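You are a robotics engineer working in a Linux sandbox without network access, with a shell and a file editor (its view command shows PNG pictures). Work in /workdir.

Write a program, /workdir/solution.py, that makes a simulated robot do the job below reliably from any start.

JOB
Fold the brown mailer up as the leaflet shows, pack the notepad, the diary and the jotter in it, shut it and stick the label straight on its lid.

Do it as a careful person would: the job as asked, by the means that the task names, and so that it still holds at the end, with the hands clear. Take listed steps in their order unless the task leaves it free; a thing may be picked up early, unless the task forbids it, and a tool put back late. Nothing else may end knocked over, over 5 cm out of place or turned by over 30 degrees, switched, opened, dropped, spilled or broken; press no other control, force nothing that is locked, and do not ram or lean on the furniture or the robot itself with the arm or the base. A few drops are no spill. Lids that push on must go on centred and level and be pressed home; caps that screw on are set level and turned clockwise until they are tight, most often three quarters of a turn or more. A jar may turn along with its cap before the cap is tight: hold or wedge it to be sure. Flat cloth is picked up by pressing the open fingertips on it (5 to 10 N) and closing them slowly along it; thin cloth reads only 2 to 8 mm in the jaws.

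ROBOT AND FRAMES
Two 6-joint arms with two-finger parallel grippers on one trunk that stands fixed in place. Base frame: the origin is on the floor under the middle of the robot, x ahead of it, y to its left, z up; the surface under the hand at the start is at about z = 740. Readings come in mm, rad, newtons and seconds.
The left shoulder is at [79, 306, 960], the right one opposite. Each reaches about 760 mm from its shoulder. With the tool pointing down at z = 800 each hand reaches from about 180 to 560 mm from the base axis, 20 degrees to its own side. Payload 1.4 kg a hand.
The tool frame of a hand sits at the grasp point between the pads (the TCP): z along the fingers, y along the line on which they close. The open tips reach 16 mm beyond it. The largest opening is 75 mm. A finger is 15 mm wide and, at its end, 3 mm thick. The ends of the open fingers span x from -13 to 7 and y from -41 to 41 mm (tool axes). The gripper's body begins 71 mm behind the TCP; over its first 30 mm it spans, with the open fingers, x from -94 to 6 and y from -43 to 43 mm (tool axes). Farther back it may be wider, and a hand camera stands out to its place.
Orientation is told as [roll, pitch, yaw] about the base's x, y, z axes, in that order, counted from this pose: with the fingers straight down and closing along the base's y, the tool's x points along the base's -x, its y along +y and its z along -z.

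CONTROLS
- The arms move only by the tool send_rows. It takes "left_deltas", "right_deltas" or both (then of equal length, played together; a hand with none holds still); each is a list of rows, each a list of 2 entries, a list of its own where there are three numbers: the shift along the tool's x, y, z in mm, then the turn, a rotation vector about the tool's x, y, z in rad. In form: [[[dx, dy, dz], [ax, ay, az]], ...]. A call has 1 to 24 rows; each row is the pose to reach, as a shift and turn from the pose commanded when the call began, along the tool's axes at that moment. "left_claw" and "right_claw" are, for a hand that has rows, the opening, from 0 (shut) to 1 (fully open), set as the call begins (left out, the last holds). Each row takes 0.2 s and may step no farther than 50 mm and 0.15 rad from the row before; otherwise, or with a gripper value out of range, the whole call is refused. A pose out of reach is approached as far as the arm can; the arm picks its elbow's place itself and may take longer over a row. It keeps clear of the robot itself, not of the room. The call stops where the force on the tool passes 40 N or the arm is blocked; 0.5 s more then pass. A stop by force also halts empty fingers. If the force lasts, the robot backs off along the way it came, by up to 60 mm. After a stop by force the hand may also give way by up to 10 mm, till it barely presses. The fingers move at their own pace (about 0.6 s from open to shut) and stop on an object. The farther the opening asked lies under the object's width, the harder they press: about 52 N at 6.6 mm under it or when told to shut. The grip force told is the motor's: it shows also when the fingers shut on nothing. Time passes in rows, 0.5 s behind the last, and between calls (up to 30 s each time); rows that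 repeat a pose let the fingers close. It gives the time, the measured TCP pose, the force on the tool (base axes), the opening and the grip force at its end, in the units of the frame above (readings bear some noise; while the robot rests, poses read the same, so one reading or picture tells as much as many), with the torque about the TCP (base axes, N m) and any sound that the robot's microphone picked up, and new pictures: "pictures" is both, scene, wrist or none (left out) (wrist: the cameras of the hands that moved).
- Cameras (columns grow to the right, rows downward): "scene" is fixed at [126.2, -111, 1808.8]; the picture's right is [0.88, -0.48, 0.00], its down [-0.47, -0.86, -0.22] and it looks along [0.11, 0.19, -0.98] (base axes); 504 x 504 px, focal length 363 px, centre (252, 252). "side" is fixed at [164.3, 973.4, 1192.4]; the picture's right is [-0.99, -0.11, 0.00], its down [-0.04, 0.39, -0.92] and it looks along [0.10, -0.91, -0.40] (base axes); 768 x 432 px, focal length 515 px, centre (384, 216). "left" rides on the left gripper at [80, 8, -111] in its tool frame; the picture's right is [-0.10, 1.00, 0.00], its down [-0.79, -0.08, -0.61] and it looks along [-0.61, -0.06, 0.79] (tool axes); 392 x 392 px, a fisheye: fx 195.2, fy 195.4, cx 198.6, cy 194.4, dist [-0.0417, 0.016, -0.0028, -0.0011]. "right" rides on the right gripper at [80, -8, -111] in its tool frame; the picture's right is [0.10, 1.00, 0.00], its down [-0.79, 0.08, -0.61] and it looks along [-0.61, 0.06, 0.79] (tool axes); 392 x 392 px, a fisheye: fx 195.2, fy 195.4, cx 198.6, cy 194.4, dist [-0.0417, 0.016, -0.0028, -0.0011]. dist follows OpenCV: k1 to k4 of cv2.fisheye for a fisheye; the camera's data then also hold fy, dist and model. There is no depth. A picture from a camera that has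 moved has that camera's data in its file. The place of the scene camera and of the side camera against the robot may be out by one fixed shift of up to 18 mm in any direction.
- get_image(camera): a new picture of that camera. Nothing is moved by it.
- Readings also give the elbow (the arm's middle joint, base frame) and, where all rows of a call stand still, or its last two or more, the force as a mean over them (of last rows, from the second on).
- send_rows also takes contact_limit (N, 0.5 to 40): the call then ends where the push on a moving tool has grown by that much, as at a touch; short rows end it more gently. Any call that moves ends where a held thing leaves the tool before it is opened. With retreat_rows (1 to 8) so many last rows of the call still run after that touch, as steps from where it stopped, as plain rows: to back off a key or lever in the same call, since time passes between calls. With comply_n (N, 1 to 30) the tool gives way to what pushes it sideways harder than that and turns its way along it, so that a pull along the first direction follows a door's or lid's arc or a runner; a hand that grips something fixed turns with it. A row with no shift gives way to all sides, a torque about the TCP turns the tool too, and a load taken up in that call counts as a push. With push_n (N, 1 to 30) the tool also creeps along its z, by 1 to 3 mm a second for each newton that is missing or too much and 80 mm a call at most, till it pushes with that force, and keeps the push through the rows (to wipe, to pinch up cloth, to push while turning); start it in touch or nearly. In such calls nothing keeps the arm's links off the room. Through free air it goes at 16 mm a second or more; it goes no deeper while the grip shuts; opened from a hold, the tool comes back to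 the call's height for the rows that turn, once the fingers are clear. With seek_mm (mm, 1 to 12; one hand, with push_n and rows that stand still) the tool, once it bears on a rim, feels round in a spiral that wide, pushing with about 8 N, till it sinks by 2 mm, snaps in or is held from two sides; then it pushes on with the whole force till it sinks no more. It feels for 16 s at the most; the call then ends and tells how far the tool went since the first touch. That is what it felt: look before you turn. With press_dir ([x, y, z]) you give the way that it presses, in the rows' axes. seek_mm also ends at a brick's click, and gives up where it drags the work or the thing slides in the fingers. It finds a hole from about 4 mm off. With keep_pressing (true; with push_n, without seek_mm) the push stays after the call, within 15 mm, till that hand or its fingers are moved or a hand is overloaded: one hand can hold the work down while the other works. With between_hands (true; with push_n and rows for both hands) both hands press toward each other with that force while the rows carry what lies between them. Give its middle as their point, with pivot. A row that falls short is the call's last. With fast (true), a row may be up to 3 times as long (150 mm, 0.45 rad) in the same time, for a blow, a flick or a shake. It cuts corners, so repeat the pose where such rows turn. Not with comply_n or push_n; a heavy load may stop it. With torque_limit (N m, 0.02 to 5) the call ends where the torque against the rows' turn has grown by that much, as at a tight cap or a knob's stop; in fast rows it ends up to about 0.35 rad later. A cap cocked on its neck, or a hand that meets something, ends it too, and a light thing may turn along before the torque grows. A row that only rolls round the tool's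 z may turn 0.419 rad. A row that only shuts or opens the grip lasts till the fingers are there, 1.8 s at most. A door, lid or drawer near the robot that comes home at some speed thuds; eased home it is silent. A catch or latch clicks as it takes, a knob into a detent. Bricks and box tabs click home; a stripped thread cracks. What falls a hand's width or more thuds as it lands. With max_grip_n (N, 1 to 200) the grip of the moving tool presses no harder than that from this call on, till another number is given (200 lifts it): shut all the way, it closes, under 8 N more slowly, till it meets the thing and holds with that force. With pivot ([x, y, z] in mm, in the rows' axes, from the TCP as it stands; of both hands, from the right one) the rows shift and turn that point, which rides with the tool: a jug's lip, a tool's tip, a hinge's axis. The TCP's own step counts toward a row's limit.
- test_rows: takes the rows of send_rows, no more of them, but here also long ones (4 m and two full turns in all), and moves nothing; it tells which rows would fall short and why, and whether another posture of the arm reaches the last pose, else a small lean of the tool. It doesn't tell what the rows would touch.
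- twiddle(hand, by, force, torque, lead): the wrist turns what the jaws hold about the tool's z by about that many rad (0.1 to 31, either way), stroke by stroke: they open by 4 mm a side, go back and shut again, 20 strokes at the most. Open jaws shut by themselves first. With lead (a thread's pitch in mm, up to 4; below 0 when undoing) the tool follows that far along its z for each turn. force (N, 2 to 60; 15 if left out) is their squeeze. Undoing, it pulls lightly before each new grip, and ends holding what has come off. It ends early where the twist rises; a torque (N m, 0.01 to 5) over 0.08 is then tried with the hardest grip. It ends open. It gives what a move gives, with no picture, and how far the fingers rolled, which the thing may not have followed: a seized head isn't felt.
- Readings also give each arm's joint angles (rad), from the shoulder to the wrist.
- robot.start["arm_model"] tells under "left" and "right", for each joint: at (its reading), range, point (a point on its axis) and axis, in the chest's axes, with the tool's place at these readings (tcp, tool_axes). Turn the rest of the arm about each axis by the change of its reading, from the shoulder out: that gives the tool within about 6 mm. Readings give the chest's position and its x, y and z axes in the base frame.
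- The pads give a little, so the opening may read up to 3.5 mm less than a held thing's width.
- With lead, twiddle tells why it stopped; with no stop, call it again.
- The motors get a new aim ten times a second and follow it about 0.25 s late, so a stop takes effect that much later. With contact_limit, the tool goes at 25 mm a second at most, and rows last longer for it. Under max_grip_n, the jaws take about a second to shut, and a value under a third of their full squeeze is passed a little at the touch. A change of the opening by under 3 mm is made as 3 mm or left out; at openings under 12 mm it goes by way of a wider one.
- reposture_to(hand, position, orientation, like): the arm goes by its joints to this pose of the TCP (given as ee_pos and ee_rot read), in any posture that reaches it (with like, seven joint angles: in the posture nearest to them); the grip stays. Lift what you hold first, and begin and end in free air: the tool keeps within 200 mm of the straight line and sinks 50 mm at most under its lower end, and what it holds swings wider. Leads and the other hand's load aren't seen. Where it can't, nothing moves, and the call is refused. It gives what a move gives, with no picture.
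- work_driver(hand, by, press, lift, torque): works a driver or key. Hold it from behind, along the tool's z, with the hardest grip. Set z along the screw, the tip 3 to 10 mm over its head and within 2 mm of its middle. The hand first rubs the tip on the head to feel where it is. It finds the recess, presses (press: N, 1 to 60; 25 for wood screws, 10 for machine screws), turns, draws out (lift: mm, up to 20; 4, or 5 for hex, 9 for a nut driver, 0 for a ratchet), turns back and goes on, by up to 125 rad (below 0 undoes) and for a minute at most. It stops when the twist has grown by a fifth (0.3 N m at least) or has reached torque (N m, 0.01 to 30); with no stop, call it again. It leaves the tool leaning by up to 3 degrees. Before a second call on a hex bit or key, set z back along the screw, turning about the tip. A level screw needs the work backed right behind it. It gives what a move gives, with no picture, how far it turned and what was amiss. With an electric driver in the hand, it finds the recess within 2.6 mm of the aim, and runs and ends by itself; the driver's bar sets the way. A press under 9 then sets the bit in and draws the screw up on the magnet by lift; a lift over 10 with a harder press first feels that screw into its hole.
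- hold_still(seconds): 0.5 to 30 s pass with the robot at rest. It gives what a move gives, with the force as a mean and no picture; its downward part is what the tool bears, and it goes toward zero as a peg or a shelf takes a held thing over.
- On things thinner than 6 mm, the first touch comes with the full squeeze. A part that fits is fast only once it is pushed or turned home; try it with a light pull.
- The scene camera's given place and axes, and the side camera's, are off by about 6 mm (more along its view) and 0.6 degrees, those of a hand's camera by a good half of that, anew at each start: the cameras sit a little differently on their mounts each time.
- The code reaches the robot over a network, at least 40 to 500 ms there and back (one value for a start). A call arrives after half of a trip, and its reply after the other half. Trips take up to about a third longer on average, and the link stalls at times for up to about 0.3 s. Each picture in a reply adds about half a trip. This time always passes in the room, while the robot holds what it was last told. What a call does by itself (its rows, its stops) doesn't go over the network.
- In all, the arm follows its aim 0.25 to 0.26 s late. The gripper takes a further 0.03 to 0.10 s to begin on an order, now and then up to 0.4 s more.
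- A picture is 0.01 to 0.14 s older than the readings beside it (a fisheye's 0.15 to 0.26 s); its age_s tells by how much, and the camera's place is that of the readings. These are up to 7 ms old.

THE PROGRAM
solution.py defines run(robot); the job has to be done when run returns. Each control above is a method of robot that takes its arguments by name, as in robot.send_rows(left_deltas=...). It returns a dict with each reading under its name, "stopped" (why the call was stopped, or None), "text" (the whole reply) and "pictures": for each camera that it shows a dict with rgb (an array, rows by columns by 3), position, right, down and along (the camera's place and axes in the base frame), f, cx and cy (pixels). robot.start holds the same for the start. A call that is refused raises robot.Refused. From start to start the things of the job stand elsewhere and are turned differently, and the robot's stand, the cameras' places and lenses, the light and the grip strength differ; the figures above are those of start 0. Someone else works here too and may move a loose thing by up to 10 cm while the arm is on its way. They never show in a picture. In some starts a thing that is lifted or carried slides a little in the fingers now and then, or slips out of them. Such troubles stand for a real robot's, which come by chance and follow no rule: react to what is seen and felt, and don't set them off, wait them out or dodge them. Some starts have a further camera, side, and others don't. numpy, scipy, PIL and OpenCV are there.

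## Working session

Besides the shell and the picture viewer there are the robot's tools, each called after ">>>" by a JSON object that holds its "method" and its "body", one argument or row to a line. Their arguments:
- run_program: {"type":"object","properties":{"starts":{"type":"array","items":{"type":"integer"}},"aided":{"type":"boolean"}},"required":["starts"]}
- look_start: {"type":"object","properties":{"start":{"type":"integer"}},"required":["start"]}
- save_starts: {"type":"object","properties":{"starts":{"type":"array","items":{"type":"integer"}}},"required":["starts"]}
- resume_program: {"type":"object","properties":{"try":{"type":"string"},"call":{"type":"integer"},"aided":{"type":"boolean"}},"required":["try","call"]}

Start 0 reads:
time_s: 0.0
left_ee_pos: [303.3, 390.1, 955.4]
left_ee_rot: [0.009, -0.002, -0.004]
left_ft_force: [0.0, -1.1, -0.7]
left_moment: [0.03, 0.02, 0.01]
left_width: 74.9
left_gripper_force: 0.1
left_joint angles: [-0.298, 0.11, 0.0, 1.806, 1.22, 1.58, -0.302]
left_elbow: [107.0, 313.9, 1222.0]
right_ee_pos: [272.6, 6.3, 956.6]
right_ee_rot: [0.009, -0.002, 0.005]
right_ft_force: [0.7, -1.1, 0.4]
right_moment: [0.03, 0.02, -0.03]
right_width: 74.9
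right_gripper_force: 0.0
right_joint angles: [0.871, 0.496, 0.0, 1.297, 1.342, 1.566, 0.867]
right_elbow: [154.1, -188.0, 1191.8]
chest position: [-0.1, 0.1, 960.1]
chest axes: [[1.0, 0.0, 0.0], [0.0, 1.0, 0.0], [0.0, 0.0, 1.0]]
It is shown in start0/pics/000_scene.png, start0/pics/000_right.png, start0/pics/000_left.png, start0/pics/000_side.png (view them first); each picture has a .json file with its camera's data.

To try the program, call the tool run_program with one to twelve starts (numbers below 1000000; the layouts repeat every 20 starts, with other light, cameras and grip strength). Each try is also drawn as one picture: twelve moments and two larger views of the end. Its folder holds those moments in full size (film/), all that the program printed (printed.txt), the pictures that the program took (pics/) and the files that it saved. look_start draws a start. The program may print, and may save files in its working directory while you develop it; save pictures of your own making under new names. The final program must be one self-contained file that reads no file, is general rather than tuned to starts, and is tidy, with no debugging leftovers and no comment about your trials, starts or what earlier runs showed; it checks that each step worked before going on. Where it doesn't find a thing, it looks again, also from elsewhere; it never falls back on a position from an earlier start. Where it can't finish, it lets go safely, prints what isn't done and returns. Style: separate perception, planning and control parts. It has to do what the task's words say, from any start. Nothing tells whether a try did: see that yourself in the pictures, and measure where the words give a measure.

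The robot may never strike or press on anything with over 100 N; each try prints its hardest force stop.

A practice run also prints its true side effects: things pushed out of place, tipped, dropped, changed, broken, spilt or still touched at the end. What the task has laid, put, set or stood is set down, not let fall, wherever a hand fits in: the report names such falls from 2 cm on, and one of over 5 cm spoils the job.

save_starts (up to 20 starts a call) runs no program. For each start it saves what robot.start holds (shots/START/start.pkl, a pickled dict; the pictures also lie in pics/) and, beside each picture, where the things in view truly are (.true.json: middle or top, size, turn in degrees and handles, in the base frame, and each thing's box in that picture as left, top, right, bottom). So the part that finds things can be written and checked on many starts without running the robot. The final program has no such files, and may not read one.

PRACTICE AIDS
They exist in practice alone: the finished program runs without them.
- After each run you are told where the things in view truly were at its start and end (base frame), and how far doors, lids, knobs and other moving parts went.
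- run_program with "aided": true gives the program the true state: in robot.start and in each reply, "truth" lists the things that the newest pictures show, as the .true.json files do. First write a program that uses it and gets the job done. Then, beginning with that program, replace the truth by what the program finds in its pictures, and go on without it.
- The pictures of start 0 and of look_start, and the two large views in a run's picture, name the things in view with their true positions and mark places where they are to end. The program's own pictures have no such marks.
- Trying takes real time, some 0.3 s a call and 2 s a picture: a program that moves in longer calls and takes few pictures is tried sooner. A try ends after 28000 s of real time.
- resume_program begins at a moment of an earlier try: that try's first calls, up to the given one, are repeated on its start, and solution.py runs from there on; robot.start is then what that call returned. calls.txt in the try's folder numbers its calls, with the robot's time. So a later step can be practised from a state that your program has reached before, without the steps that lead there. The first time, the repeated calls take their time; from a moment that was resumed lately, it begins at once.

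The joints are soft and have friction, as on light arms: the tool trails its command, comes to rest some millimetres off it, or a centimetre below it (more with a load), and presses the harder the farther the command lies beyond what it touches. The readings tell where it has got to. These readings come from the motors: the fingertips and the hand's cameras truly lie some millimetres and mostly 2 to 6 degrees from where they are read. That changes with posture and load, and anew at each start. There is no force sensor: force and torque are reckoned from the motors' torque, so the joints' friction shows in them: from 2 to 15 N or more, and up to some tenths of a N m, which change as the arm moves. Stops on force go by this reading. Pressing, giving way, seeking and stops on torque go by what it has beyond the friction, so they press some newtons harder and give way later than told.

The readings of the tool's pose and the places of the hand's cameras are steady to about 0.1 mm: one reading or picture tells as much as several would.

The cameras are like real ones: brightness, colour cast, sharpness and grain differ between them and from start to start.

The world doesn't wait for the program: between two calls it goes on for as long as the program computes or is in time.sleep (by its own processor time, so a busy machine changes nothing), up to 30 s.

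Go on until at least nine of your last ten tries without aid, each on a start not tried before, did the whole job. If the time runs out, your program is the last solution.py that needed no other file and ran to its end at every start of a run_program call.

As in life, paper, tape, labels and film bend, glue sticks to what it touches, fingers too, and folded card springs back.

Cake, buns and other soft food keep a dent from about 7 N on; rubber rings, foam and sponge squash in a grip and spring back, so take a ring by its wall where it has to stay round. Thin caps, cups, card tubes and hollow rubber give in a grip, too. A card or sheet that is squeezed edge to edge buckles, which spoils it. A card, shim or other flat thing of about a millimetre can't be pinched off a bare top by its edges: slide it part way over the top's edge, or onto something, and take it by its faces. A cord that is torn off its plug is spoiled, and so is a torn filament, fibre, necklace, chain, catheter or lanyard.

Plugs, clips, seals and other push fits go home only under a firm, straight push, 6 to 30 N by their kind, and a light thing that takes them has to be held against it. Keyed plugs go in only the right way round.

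```bash
cd /workdir; ls -laR . | head -50; for f in start0/pics/*.json; do echo $f; cat $f; echo; done; nproc; free -g; python3 -V; pip list 2>/dev/null
```

```text
.:
total 16
drwxr-xr-x  4 agent agent 4096 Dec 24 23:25 .
drwxr-xr-x 22 root  root  4096 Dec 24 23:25 ..
drwxr-xr-x  2 agent agent 4096 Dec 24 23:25 pics
drwxr-xr-x  3 agent agent 4096 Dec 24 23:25 start0

./pics:
total 8
drwxr-xr-x 2 agent agent 4096 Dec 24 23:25 .
drwxr-xr-x 4 agent agent 4096 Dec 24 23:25 ..

./start0:
total 12
drwxr-xr-x 3 agent agent 4096 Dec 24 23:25 .
drwxr-xr-x 4 agent agent 4096 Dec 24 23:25 ..
drwxr-xr-x 2 agent agent 4096 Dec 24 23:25 pics

./start0/pics:
total 1292
drwxr-xr-x 2 agent agent   4096 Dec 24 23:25 .
drwxr-xr-x 3 agent agent   4096 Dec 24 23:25 ..
-rw-r--r-- 1 agent agent    273 Jan  1  1970 000_left.json
-rw-r--r-- 1 agent agent 226120 Jan  1  1970 000_left.png
-rw-r--r-- 1 agent agent    271 Jan  1  1970 000_right.json
-rw-r--r-- 1 agent agent 205843 Jan  1  1970 000_right.png
-rw-r--r-- 1 agent agent    197 Jan  1  1970 000_scene.json
-rw-r--r-- 1 agent agent 382468 Jan  1  1970 000_scene.png
-rw-r--r-- 1 agent agent    197 Jan  1  1970 000_side.json
-rw-r--r-- 1 agent agent 474924 Jan  1  1970 000_side.png
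start0/pics/000_left.json
{"position": [222.3, 397.2, 1065.9], "right": [0.1017, 0.9948, 0.0088], "down": [0.786, -0.0857, 0.6123], "along": [0.6099, -0.0553, -0.7906], "f": 195.2, "cx": 198.6, "cy": 194.4, "fy": 195.4, "dist": [-0.0417, 0.016, -0.0028, -0.0011], "model": "fisheye", "age_s": 0.184}
start0/pics/000_right.json
{"position": [191.4, -2.9, 1068.2], "right": [-0.1012, 0.9948, 0.0081], "down": [0.7864, 0.075, 0.6131], "along": [0.6093, 0.0683, -0.7899], "f": 195.2, "cx": 198.6, "cy": 194.4, "fy": 195.4, "dist": [-0.0417, 0.016, -0.0028, -0.0011], "model": "fisheye", "age_s": 0.254}
start0/pics/000_scene.json
{"position": [126.2, -111.0, 1808.8], "right": [0.8764, -0.4816, 0.0], "down": [-0.4699, -0.8552, -0.2188], "along": [0.1054, 0.1918, -0.9758], "f": 363.2, "cx": 252.0, "cy": 252.0, "age_s": 0.032}
start0/pics/000_side.json
{"position": [164.3, 973.4, 1192.4], "right": [-0.9942, -0.1074, 0.0], "down": [-0.0425, 0.3934, -0.9184], "along": [0.0987, -0.9131, -0.3956], "f": 514.6, "cx": 384.0, "cy": 216.0, "age_s": 0.044}
2
               total        used        free      shared  buff/cache   available
Mem:               3           0           3           0           0           3
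Swap:              0           0           0
Python 3.13.15
```

View /workdir/start0/pics/000_scene.png

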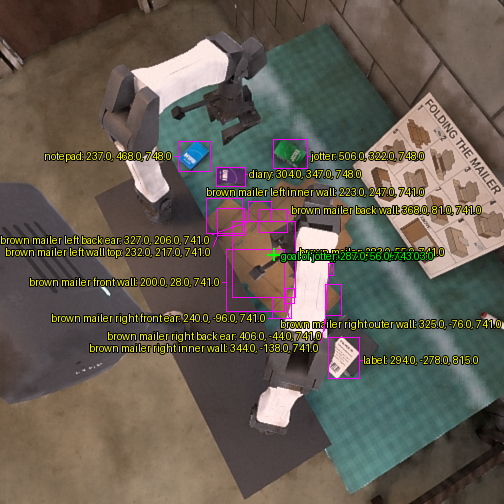

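View /workdir/start0/pics/000_side.png

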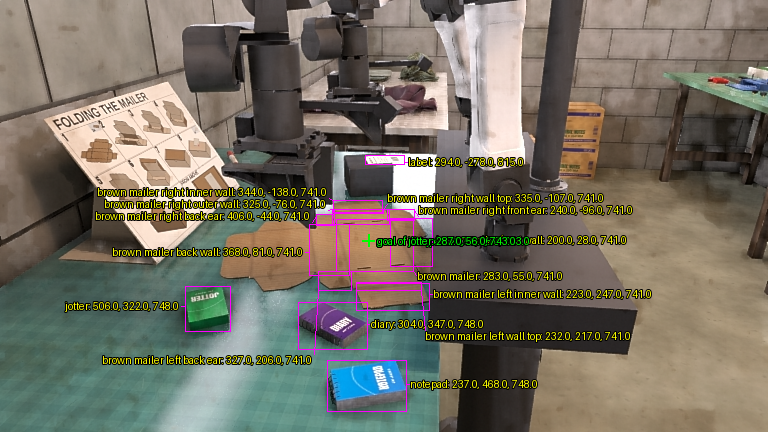

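View /workdir/start0/pics/000_left.png

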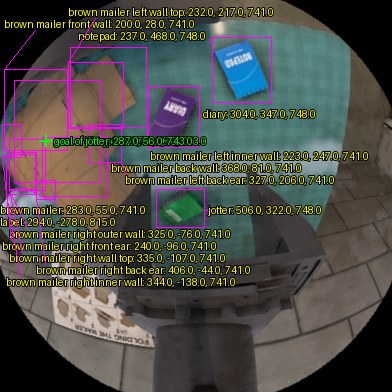

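View /workdir/start0/pics/000_right.png

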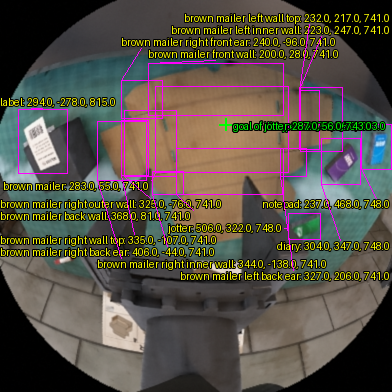

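>>> {"method": "save_starts", "body": {
  "starts": [0,1,2,3,4,5,6,7,8,9,10,11,12,13,14,15,16,17,18,19]
}}

```text
shots/0: start.pkl, pics/000_scene.true.json, pics/000_right.true.json, pics/000_left.true.json, pics/000_side.true.json
shots/1: start.pkl, pics/000_scene.true.json, pics/000_right.true.json, pics/000_left.true.json, pics/000_side.true.json
shots/2: start.pkl, pics/000_scene.true.json, pics/000_right.true.json, pics/000_left.true.json, pics/000_side.true.json
shots/3: start.pkl, pics/000_scene.true.json, pics/000_right.true.json, pics/000_left.true.json, pics/000_side.true.json
shots/4: start.pkl, pics/000_scene.true.json, pics/000_right.true.json, pics/000_left.true.json, pics/000_side.true.json
shots/5: start.pkl, pics/000_scene.true.json, pics/000_right.true.json, pics/000_left.true.json, pics/000_side.true.json
shots/6: start.pkl, pics/000_scene.true.json, pics/000_right.true.json, pics/000_left.true.json, pics/000_side.true.json
shots/7: start.pkl, pics/000_scene.true.json, pics/000_right.true.json, pics/000_left.true.json, pics/000_side.true.json
shots/8: start.pkl, pics/000_scene.true.json, pics/000_right.true.json, pics/000_left.true.json, pics/000_side.true.json
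shots/9: start.pkl, pics/000_scene.true.json, pics/000_right.true.json, pics/000_left.true.json, pics/000_side.true.json
shots/10: start.pkl, pics/000_scene.true.json, pics/000_right.true.json, pics/000_left.true.json, pics/000_side.true.json
shots/11: start.pkl, pics/000_scene.true.json, pics/000_right.true.json, pics/000_left.true.json, pics/000_side.true.json
shots/12: start.pkl, pics/000_scene.true.json, pics/000_right.true.json, pics/000_left.true.json, pics/000_side.true.json
shots/13: start.pkl, pics/000_scene.true.json, pics/000_right.true.json, pics/000_left.true.json, pics/000_side.true.json
shots/14: start.pkl, pics/000_scene.true.json, pics/000_right.true.json, pics/000_left.true.json, pics/000_side.true.json
shots/15: start.pkl, pics/000_scene.true.json, pics/000_right.true.json, pics/000_left.true.json, pics/000_side.true.json
shots/16: start.pkl, pics/000_scene.true.json, pics/000_right.true.json, pics/000_left.true.json, pics/000_side.true.json
shots/17: start.pkl, pics/000_scene.true.json, pics/000_right.true.json, pics/000_left.true.json, pics/000_side.true.json
shots/18: start.pkl, pics/000_scene.true.json, pics/000_right.true.json, pics/000_left.true.json, pics/000_side.true.json
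shots/19: start.pkl, pics/000_scene.true.json, pics/000_right.true.json, pics/000_left.true.json, pics/000_side.true.json
```

```bash
cd /workdir; ls -R shots | head -40; python3 -c "
import numpy, scipy, cv2, PIL; print(numpy.__version__, scipy.__version__, cv2.__version__, PIL.__version__)"; python3 -c "import matplotlib; print(matplotlib.__version__)"; python3 -c "import mujoco"
```

```text
shots:
0
1
10
11
12
13
14
15
16
17
18
19
2
3
4
5
6
7
8
9

shots/0:
pics
start.pkl

shots/0/pics:
000_left.json
000_left.png
000_left.true.json
000_right.json
000_right.png
000_right.true.json
000_scene.json
000_scene.png
000_scene.true.json
000_side.json
000_side.png
000_side.true.json

2.3.5 1.16.1 4.12.0 12.3.0Traceback (most recent call last):
  File "<string>", line 1, in <module>
    import matplotlib; print(matplotlib.__version__)
    ^^^^^^^^^^^^^^^^^
ModuleNotFoundError: No module named 'matplotlib'
```

```bash
cd /workdir; cat shots/0/pics/000_scene.true.json; echo; python3 -c "
import pickle
d=pickle.load(open('shots/0/start.pkl','rb'))
for k,v in d.items():
    if k=='pictures':
        for c,p in v.items(): print(c,{a:(b.shape if hasattr(b,'shape') else b) for a,b in p.items()})
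    else: print(k,v)
"
```

```text
{"time_s": 0.0, "things": [{"name": "brown mailer", "centre": [283.0, 55.0, 741.0], "size": [216.0, 118.0, 3.0], "yaw": -73.0, "tilt": 0, "foot_top_z": [740.0, 743.0], "box": [232, 221, 295, 297]}, {"name": "notepad", "centre": [237.0, 468.0, 748.0], "size": [90.0, 56.0, 16.0], "yaw": -161.0, "tilt": 0, "foot_top_z": [740.0, 756.0], "box": [178, 141, 210, 171]}, {"name": "brown mailer inside", "top": [287.0, 56.0, 743.0], "size": [172.0, 91.0], "yaw": -73.0}, {"name": "diary", "centre": [304.0, 347.0, 748.0], "size": [90.0, 56.0, 16.0], "yaw": 148.0, "tilt": 0, "foot_top_z": [740.0, 756.0], "box": [216, 167, 245, 186]}, {"name": "jotter", "centre": [506.0, 322.0, 748.0], "size": [90.0, 56.0, 16.0], "yaw": -61.0, "tilt": 0, "foot_top_z": [740.0, 756.0], "box": [273, 139, 307, 168]}, {"name": "label", "centre": [294.0, -278.0, 815.0], "size": [62.0, 90.0, 0.0], "yaw": -73.0, "tilt": 0, "foot_top_z": [814.0, 816.0], "box": [328, 337, 359, 378]}, {"name": "brown mailer front wall", "centre": [200.0, 28.0, 741.0], "moves": "turns", "axis": [-0.3, 0.95, 0.0], "pivot": [227.0, 37.0, 741.0], "now": 0.0, "shut_open": [90.0, 0.0], "box": [226, 249, 284, 311]}, {"name": "brown mailer right outer wall", "centre": [325.0, -76.0, 741.0], "moves": "turns", "axis": [-0.95, -0.3, 0.0], "pivot": [316.0, -49.0, 741.0], "now": 0.0, "shut_open": [90.0, 0.0], "box": [285, 288, 294, 303]}, {"name": "brown mailer right front ear", "centre": [240.0, -96.0, 741.0], "handles": [[250.0, -115.0, 741.0]], "moves": "turns", "axis": [-0.95, -0.3, 0.0], "pivot": [230.0, -72.0, 741.0], "now": -0.0, "shut_open": [90.0, 0.0], "box": [272, 297, 291, 318]}, {"name": "brown mailer back wall", "centre": [368.0, 81.0, 741.0], "moves": "turns", "axis": [0.3, -0.95, 0.0], "pivot":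 [340.0, 72.0, 741.0], "now": -0.0, "shut_open": [90.0, 0.0], "box": [259, 209, 287, 232]}, {"name": "brown mailer right wall top", "centre": [335.0, -107.0, 741.0], "moves": "turns", "axis": [-0.95, -0.3, 0.0], "pivot": [333.0, -104.0, 741.0], "now": 0.0, "shut_open": [90.0, 0.0]}, {"name": "brown mailer right back ear", "centre": [406.0, -44.0, 741.0], "handles": [[408.0, -65.0, 741.0]], "moves": "turns", "axis": [-0.95, -0.3, 0.0], "pivot": [400.0, -19.0, 741.0], "now": 0.0, "shut_open": [90.0, 0.0], "box": [328, 263, 333, 275]}, {"name": "brown mailer right inner wall", "centre": [344.0, -138.0, 741.0], "handles": [[350.0, -157.0, 741.0]], "moves": "turns", "axis": [-0.95, -0.3, 0.0], "pivot": [335.0, -110.0, 741.0], "now": 0.0, "shut_open": [90.0, 0.0], "box": [325, 284, 341, 315]}, {"name": "brown mailer left inner wall", "centre": [223.0, 247.0, 741.0], "handles": [[217.0, 267.0, 741.0]], "moves": "turns", "axis": [0.95, 0.3, 0.0], "pivot": [231.0, 220.0, 741.0], "now": 0.0, "shut_open": [90.0, 0.0], "box": [206, 198, 242, 233]}, {"name": "brown mailer left back ear", "centre": [327.0, 206.0, 741.0], "handles": [[317.0, 224.0, 741.0]], "moves": "turns", "axis": [0.95, 0.3, 0.0], "pivot": [337.0, 181.0, 741.0], "now": 0.0, "shut_open": [90.0, 0.0], "box": [248, 201, 271, 221]}, {"name": "brown mailer left wall top", "centre": [232.0, 217.0, 741.0], "moves": "turns", "axis": [0.95, 0.3, 0.0], "pivot": [234.0, 213.0, 741.0], "now": 0.0, "shut_open": [90.0, 0.0], "box": [217, 208, 244, 235]}]}
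stopped None
text time_s: 0.0
left_ee_pos: [303.3, 390.1, 955.4]
left_ee_rot: [0.009, -0.002, -0.004]
left_ft_force: [0.0, -1.1, -0.7]
left_moment: [0.03, 0.02, 0.01]
left_width: 74.9
left_gripper_force: 0.1
left_joint angles: [-0.298, 0.11, 0.0, 1.806, 1.22, 1.58, -0.302]
left_elbow: [107.0, 313.9, 1222.0]
right_ee_pos: [272.6, 6.3, 956.6]
right_ee_rot: [0.009, -0.002, 0.005]
right_ft_force: [0.7, -1.1, 0.4]
right_moment: [0.03, 0.02, -0.03]
right_width: 74.9
right_gripper_force: 0.0
right_joint angles: [0.871, 0.496, 0.0, 1.297, 1.342, 1.566, 0.867]
right_elbow: [154.1, -188.0, 1191.8]
chest position: [-0.1, 0.1, 960.1]
chest axes: [[1.0, 0.0, 0.0], [0.0, 1.0, 0.0], [0.0, 0.0, 1.0]]
time_s 0.0
left_ee_pos [303.3, 390.1, 955.4]
left_ee_rot [0.009, -0.002, -0.004]
left_ft_force [0.0, -1.1, -0.7]
left_moment [0.03, 0.02, 0.01]
left_width 74.9
left_gripper_force 0.1
left_joint angles [-0.298, 0.11, 0.0, 1.806, 1.22, 1.58, -0.302]
left_elbow [107.0, 313.9, 1222.0]
right_ee_pos [272.6, 6.3, 956.6]
right_ee_rot [0.009, -0.002, 0.005]
right_ft_force [0.7, -1.1, 0.4]
right_moment [0.03, 0.02, -0.03]
right_width 74.9
right_gripper_force 0.0
right_joint angles [0.871, 0.496, 0.0, 1.297, 1.342, 1.566, 0.867]
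right_elbow [154.1, -188.0, 1191.8]
chest position [-0.1, 0.1, 960.1]
chest axes [[1.0, 0.0, 0.0], [0.0, 1.0, 0.0], [0.0, 0.0, 1.0]]
scene {'position': (3,), 'right': (3,), 'down': (3,), 'along': (3,), 'f': 363.2, 'cx': 252.0, 'cy': 252.0, 'age_s': 0.032, 'rgb': (504, 504, 3)}
right {'position': (3,), 'right': (3,), 'down': (3,), 'along': (3,), 'f': 195.2, 'cx': 198.6, 'cy': 194.4, 'fy': 195.4, 'dist': (4,), 'model': 'fisheye', 'age_s': 0.254, 'rgb': (392, 392, 3)}
left {'position': (3,), 'right': (3,), 'down': (3,), 'along': (3,), 'f': 195.2, 'cx': 198.6, 'cy': 194.4, 'fy': 195.4, 'dist': (4,), 'model': 'fisheye', 'age_s': 0.184, 'rgb': (392, 392, 3)}
side {'position': (3,), 'right': (3,), 'down': (3,), 'along': (3,), 'f': 514.6, 'cx': 384.0, 'cy': 216.0, 'age_s': 0.044, 'rgb': (432, 768, 3)}
arm_model {'left': {'at': [-0.29863, 0.10978, 0.0, 1.80711, 1.22033, 1.57917, -0.30142], 'range': [[-2.58309, 3.01942], [-1.53589, 2.05949], [0.0, 0.0], [0.03491, 3.05433], [-1.53589, 1.53589], [0.03491, 3.10669], [-2.05949, 2.05949]], 'point': [[60.0, 300.0, -40.9], [79.1, 305.9, 0.0], [79.1, 305.9, 0.0], [106.8, 314.4, 262.4], [346.5, 388.1, 235.8], [384.6, 399.9, 161.9], [346.9, 388.6, 126.5]], 'axis': [[0.0, 0.0, -1.0], [-0.2941, 0.9558, 0.0], [0.0, 0.0, 0.0], [-0.2941, 0.9558, 0.0], [-0.2941, 0.9558, 0.0], [0.9558, 0.2941, 0.0045], [-0.0018, -0.0093, 1.0]], 'slides': [False, False, False, False, False, False, False], 'tcp': [303.1, 389.9, -4.6], 'tool_axes': [[-1.0, 0.0029, -0.0018], [0.0029, 1.0, 0.0093], [0.0018, 0.0093, -1.0]]}, 'right': {'at': [0.87162, 0.4962, 0.0, 1.29626, 1.34181, 1.56573, 0.86656], 'range': [[-2.58309, 3.01942], [-1.53589, 2.05949], [0.0, 0.0], [0.03491, 3.05433], [-1.53589, 1.53589], [0.03491, 3.10669], [-2.05949, 2.05949]], 'point': [[60.0, -300.0, -40.9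], [72.9, -284.7, 0.0], [72.9, -284.7, 0.0], [153.7, -188.5, 232.2], [316.0, 4.5, 236.9], [341.8, 35.2, 163.2], [316.5, 5.2, 127.6]], 'axis': [[0.0, 0.0, 1.0], [-0.7654, 0.6436, 0.0], [0.0, 0.0, 0.0], [-0.7654, 0.6436, 0.0], [-0.7654, 0.6436, 0.0], [-0.6436, -0.7653, -0.0075], [0.0009, 0.009, -1.0]], 'slides': [False, False, False, False, False, False, False], 'tcp': [272.6, 6.2, -3.5], 'tool_axes': [[-1.0, -0.005, -0.001], [-0.005, 0.9999, 0.009], [0.0009, 0.009, -1.0]]}}
```

```bash
cd /workdir; mkdir -p v; python3 -c "
from PIL import Image
im=Image.open('shots/0/pics/000_scene.png').resize((1260,1260),Image.LANCZOS); im.save('v/a.png')
im=Image.open('shots/0/pics/000_side.png').resize((1536,864),Image.LANCZOS); im.save('v/b.png')
"
```

```text
(no output)
```

View /workdir/v/a.png

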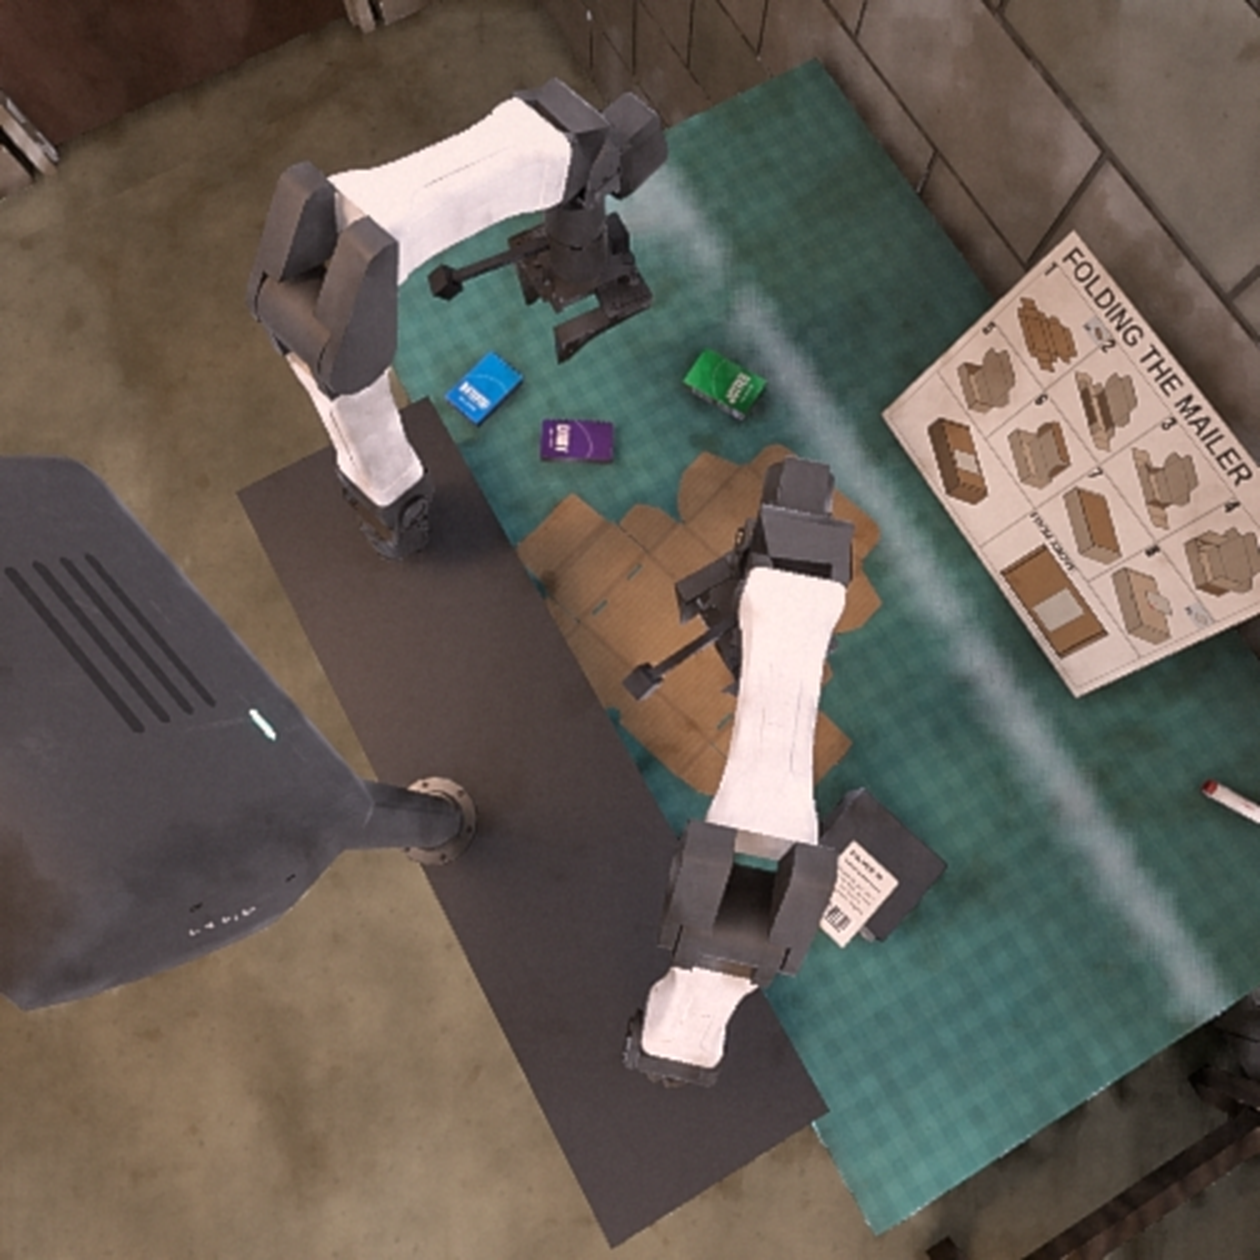

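View /workdir/v/b.png

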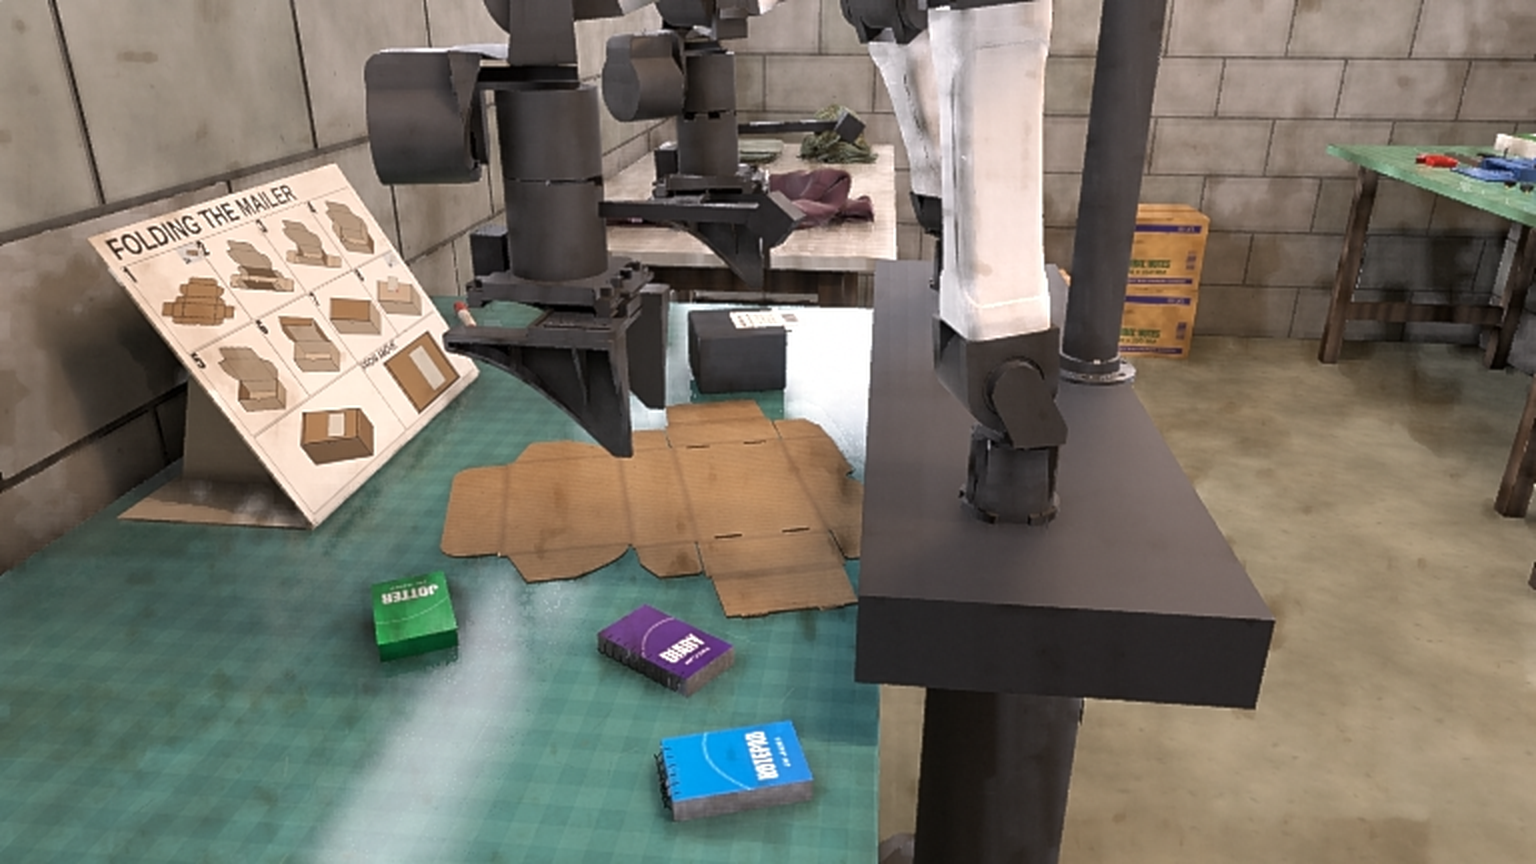

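```bash
cd /workdir; python3 -c "
from PIL import Image
import json,glob
for k in range(2):
    W=Image.new('RGB',(504*4,504*3))
    for i in range(10):
        W.paste(Image.open(f'shots/{k*10+i}/pics/000_scene.png'),((i%4)*504,(i//4)*504))
    W.save(f'v/sc{k}.png')
for s in range(20):
    T={}
    for f in glob.glob(f'shots/{s}/pics/*.true.json'):
        for t in json.load(open(f))['things']: T[t['name']]=t
    print(s, 'side' if glob.glob(f'shots/{s}/pics/*side.png') else '', ' | '.join(f\"{n} {[int(a) for a in t['centre']]} {[int(a) for a in t['size']]} {t['yaw']}\" for n,t in T.items() if 'size' in t and 'centre' in t))
"

```

```text
0 side brown mailer [283, 55, 741] [216, 118, 3] -73.0 | notepad [237, 468, 748] [90, 56, 16] -161.0 | diary [304, 347, 748] [90, 56, 16] 148.0 | jotter [506, 322, 748] [90, 56, 16] -61.0 | label [294, -278, 815] [62, 90, 0] -73.0
1 side brown mailer [372, -110, 741] [216, 118, 3] -75.0 | notepad [590, 138, 748] [90, 56, 16] 18.0 | diary [588, 274, 748] [90, 56, 16] 36.0 | jotter [435, 228, 748] [90, 56, 16] 89.0 | label [449, -439, 815] [62, 90, 0] -111.0
2 side brown mailer [403, 29, 741] [216, 118, 3] -122.0 | notepad [375, 424, 748] [90, 56, 16] -41.0 | diary [430, 302, 748] [90, 56, 16] 110.0 | jotter [638, 253, 748] [90, 56, 16] -19.0 | label [423, -355, 815] [62, 90, 0] -111.0 | label feeder [459, -369, 777] [120, 118, 75] -111.0
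3 side brown mailer [353, 103, 741] [216, 118, 3] -89.0 | notepad [314, 564, 748] [90, 56, 16] 166.0 | diary [454, 553, 748] [90, 56, 16] -152.0 | jotter [511, 375, 748] [90, 56, 16] 42.0 | label [245, -223, 815] [62, 90, 0] -55.0 | label feeder [276, -201, 777] [120, 118, 75] -55.0
4 side brown mailer [401, 107, 741] [216, 118, 3] -95.0 | notepad [380, 444, 748] [90, 56, 16] 79.0 | diary [557, 352, 748] [90, 56, 16] 38.0 | jotter [635, 451, 748] [90, 56, 16] 5.0 | label [559, -234, 815] [62, 90, 0] -109.0
5 side brown mailer [333, 7, 741] [216, 118, 3] -97.0 | notepad [252, 469, 748] [90, 56, 16] 24.0 | diary [395, 364, 748] [90, 56, 16] 93.0 | jotter [486, 336, 748] [90, 56, 16] -78.0 | label [294, -288, 815] [62, 90, 0] -113.0
6 side brown mailer [308, 43, 741] [216, 118, 3] -94.0 | notepad [228, 411, 748] [90, 56, 16] -172.0 | diary [419, 458, 748] [90, 56, 16] -47.0 | jotter [546, 340, 748] [90, 56, 16] 119.0 | label [406, -203, 815] [62, 90, 0] -95.0
7 side brown mailer [265, 85, 741] [216, 118, 3] -102.0 | notepad [542, 285, 748] [90, 56, 16] 98.0 | diary [421, 236, 748] [90, 56, 16] -64.0 | jotter [385, 360, 748] [90, 56, 16] -20.0 | label [347, -341, 815] [62, 90, 0] -57.0
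8 side brown mailer [422, -48, 741] [216, 118, 3] -117.0 | notepad [329, 241, 748] [90, 56, 16] -89.0 | diary [505, 324, 748] [90, 56, 16] 72.0 | jotter [629, 169, 748] [90, 56, 16] 8.0 | label [554, -349, 815] [62, 90, 0] -94.0
9 side brown mailer [421, -20, 741] [216, 118, 3] -69.0 | notepad [482, 272, 748] [90, 56, 16] -30.0 | diary [471, 402, 748] [90, 56, 16] 72.0 | jotter [633, 285, 748] [90, 56, 16] 145.0 | label [440, -356, 815] [62, 90, 0] -63.0 | label feeder [474, -339, 777] [120, 118, 75] -63.0
10 side brown mailer [249, -35, 741] [216, 118, 3] -81.0 | notepad [499, 280, 748] [90, 56, 16] -34.0 | diary [220, 232, 748] [90, 56, 16] 175.0 | jotter [486, 165, 748] [90, 56, 16] -14.0 | label [357, -345, 815] [62, 90, 0] -126.0
11 side brown mailer [311, -78, 741] [216, 118, 3] -88.0 | notepad [530, 156, 748] [90, 56, 16] -173.0 | diary [258, 266, 748] [90, 56, 16] 30.0 | jotter [434, 324, 748] [90, 56, 16] -120.0 | label [398, -483, 815] [62, 90, 0] -56.0
12 side brown mailer [310, -102, 741] [216, 118, 3] -79.0 | notepad [219, 289, 748] [90, 56, 16] 153.0 | diary [435, 223, 748] [90, 56, 16] 27.0 | jotter [569, 172, 748] [90, 56, 16] 1.0 | label [361, -398, 815] [62, 90, 0] -120.0
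13 side brown mailer [289, -46, 741] [216, 118, 3] -97.0 | notepad [358, 457, 748] [90, 56, 16] 13.0 | diary [345, 317, 748] [90, 56, 16] 82.0 | jotter [448, 310, 748] [90, 56, 16] 53.0 | label [386, -309, 815] [62, 90, 0] -70.0
14 side brown mailer [360, 73, 741] [216, 118, 3] -90.0 | notepad [290, 380, 748] [90, 56, 16] -83.0 | diary [402, 365, 748] [90, 56, 16] 111.0 | jotter [539, 346, 748] [90, 56, 16] -61.0 | label [404, -226, 815] [62, 90, 0] -97.0
15 side brown mailer [322, -11, 741] [216, 118, 3] -82.0 | notepad [342, 322, 748] [90, 56, 16] -13.0 | diary [472, 390, 748] [90, 56, 16] 6.0 | jotter [472, 270, 748] [90, 56, 16] -127.0 | label [506, -268, 815] [62, 90, 0] -88.0
16 side brown mailer [362, -131, 741] [216, 118, 3] -80.0 | notepad [423, 223, 748] [90, 56, 16] 177.0 | diary [475, 337, 748] [90, 56, 16] 164.0 | jotter [595, 145, 748] [90, 56, 16] 168.0 | label [398, -449, 815] [62, 90, 0] -62.0
17 side brown mailer [413, 83, 741] [216, 118, 3] -108.0 | notepad [314, 399, 748] [90, 56, 16] 102.0 | diary [488, 427, 748] [90, 56, 16] 89.0 | jotter [627, 350, 748] [90, 56, 16] -63.0 | label [421, -219, 815] [62, 90, 0] -97.0
18 side brown mailer [407, -66, 741] [216, 118, 3] -60.0 | notepad [336, 329, 748] [90, 56, 16] -76.0 | diary [506, 238, 748] [90, 56, 16] -119.0 | jotter [491, 373, 748] [90, 56, 16] 60.0 | label [604, -322, 815] [62, 90, 0] -59.0
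19 side brown mailer [267, 75, 741] [216, 118, 3] -116.0 | notepad [458, 469, 748] [90, 56, 16] 93.0 | diary [322, 385, 748] [90, 56, 16] -47.0 | jotter [518, 335, 748] [90, 56, 16] -90.0 | label [333, -298, 815] [62, 90, 0] -70.0
```

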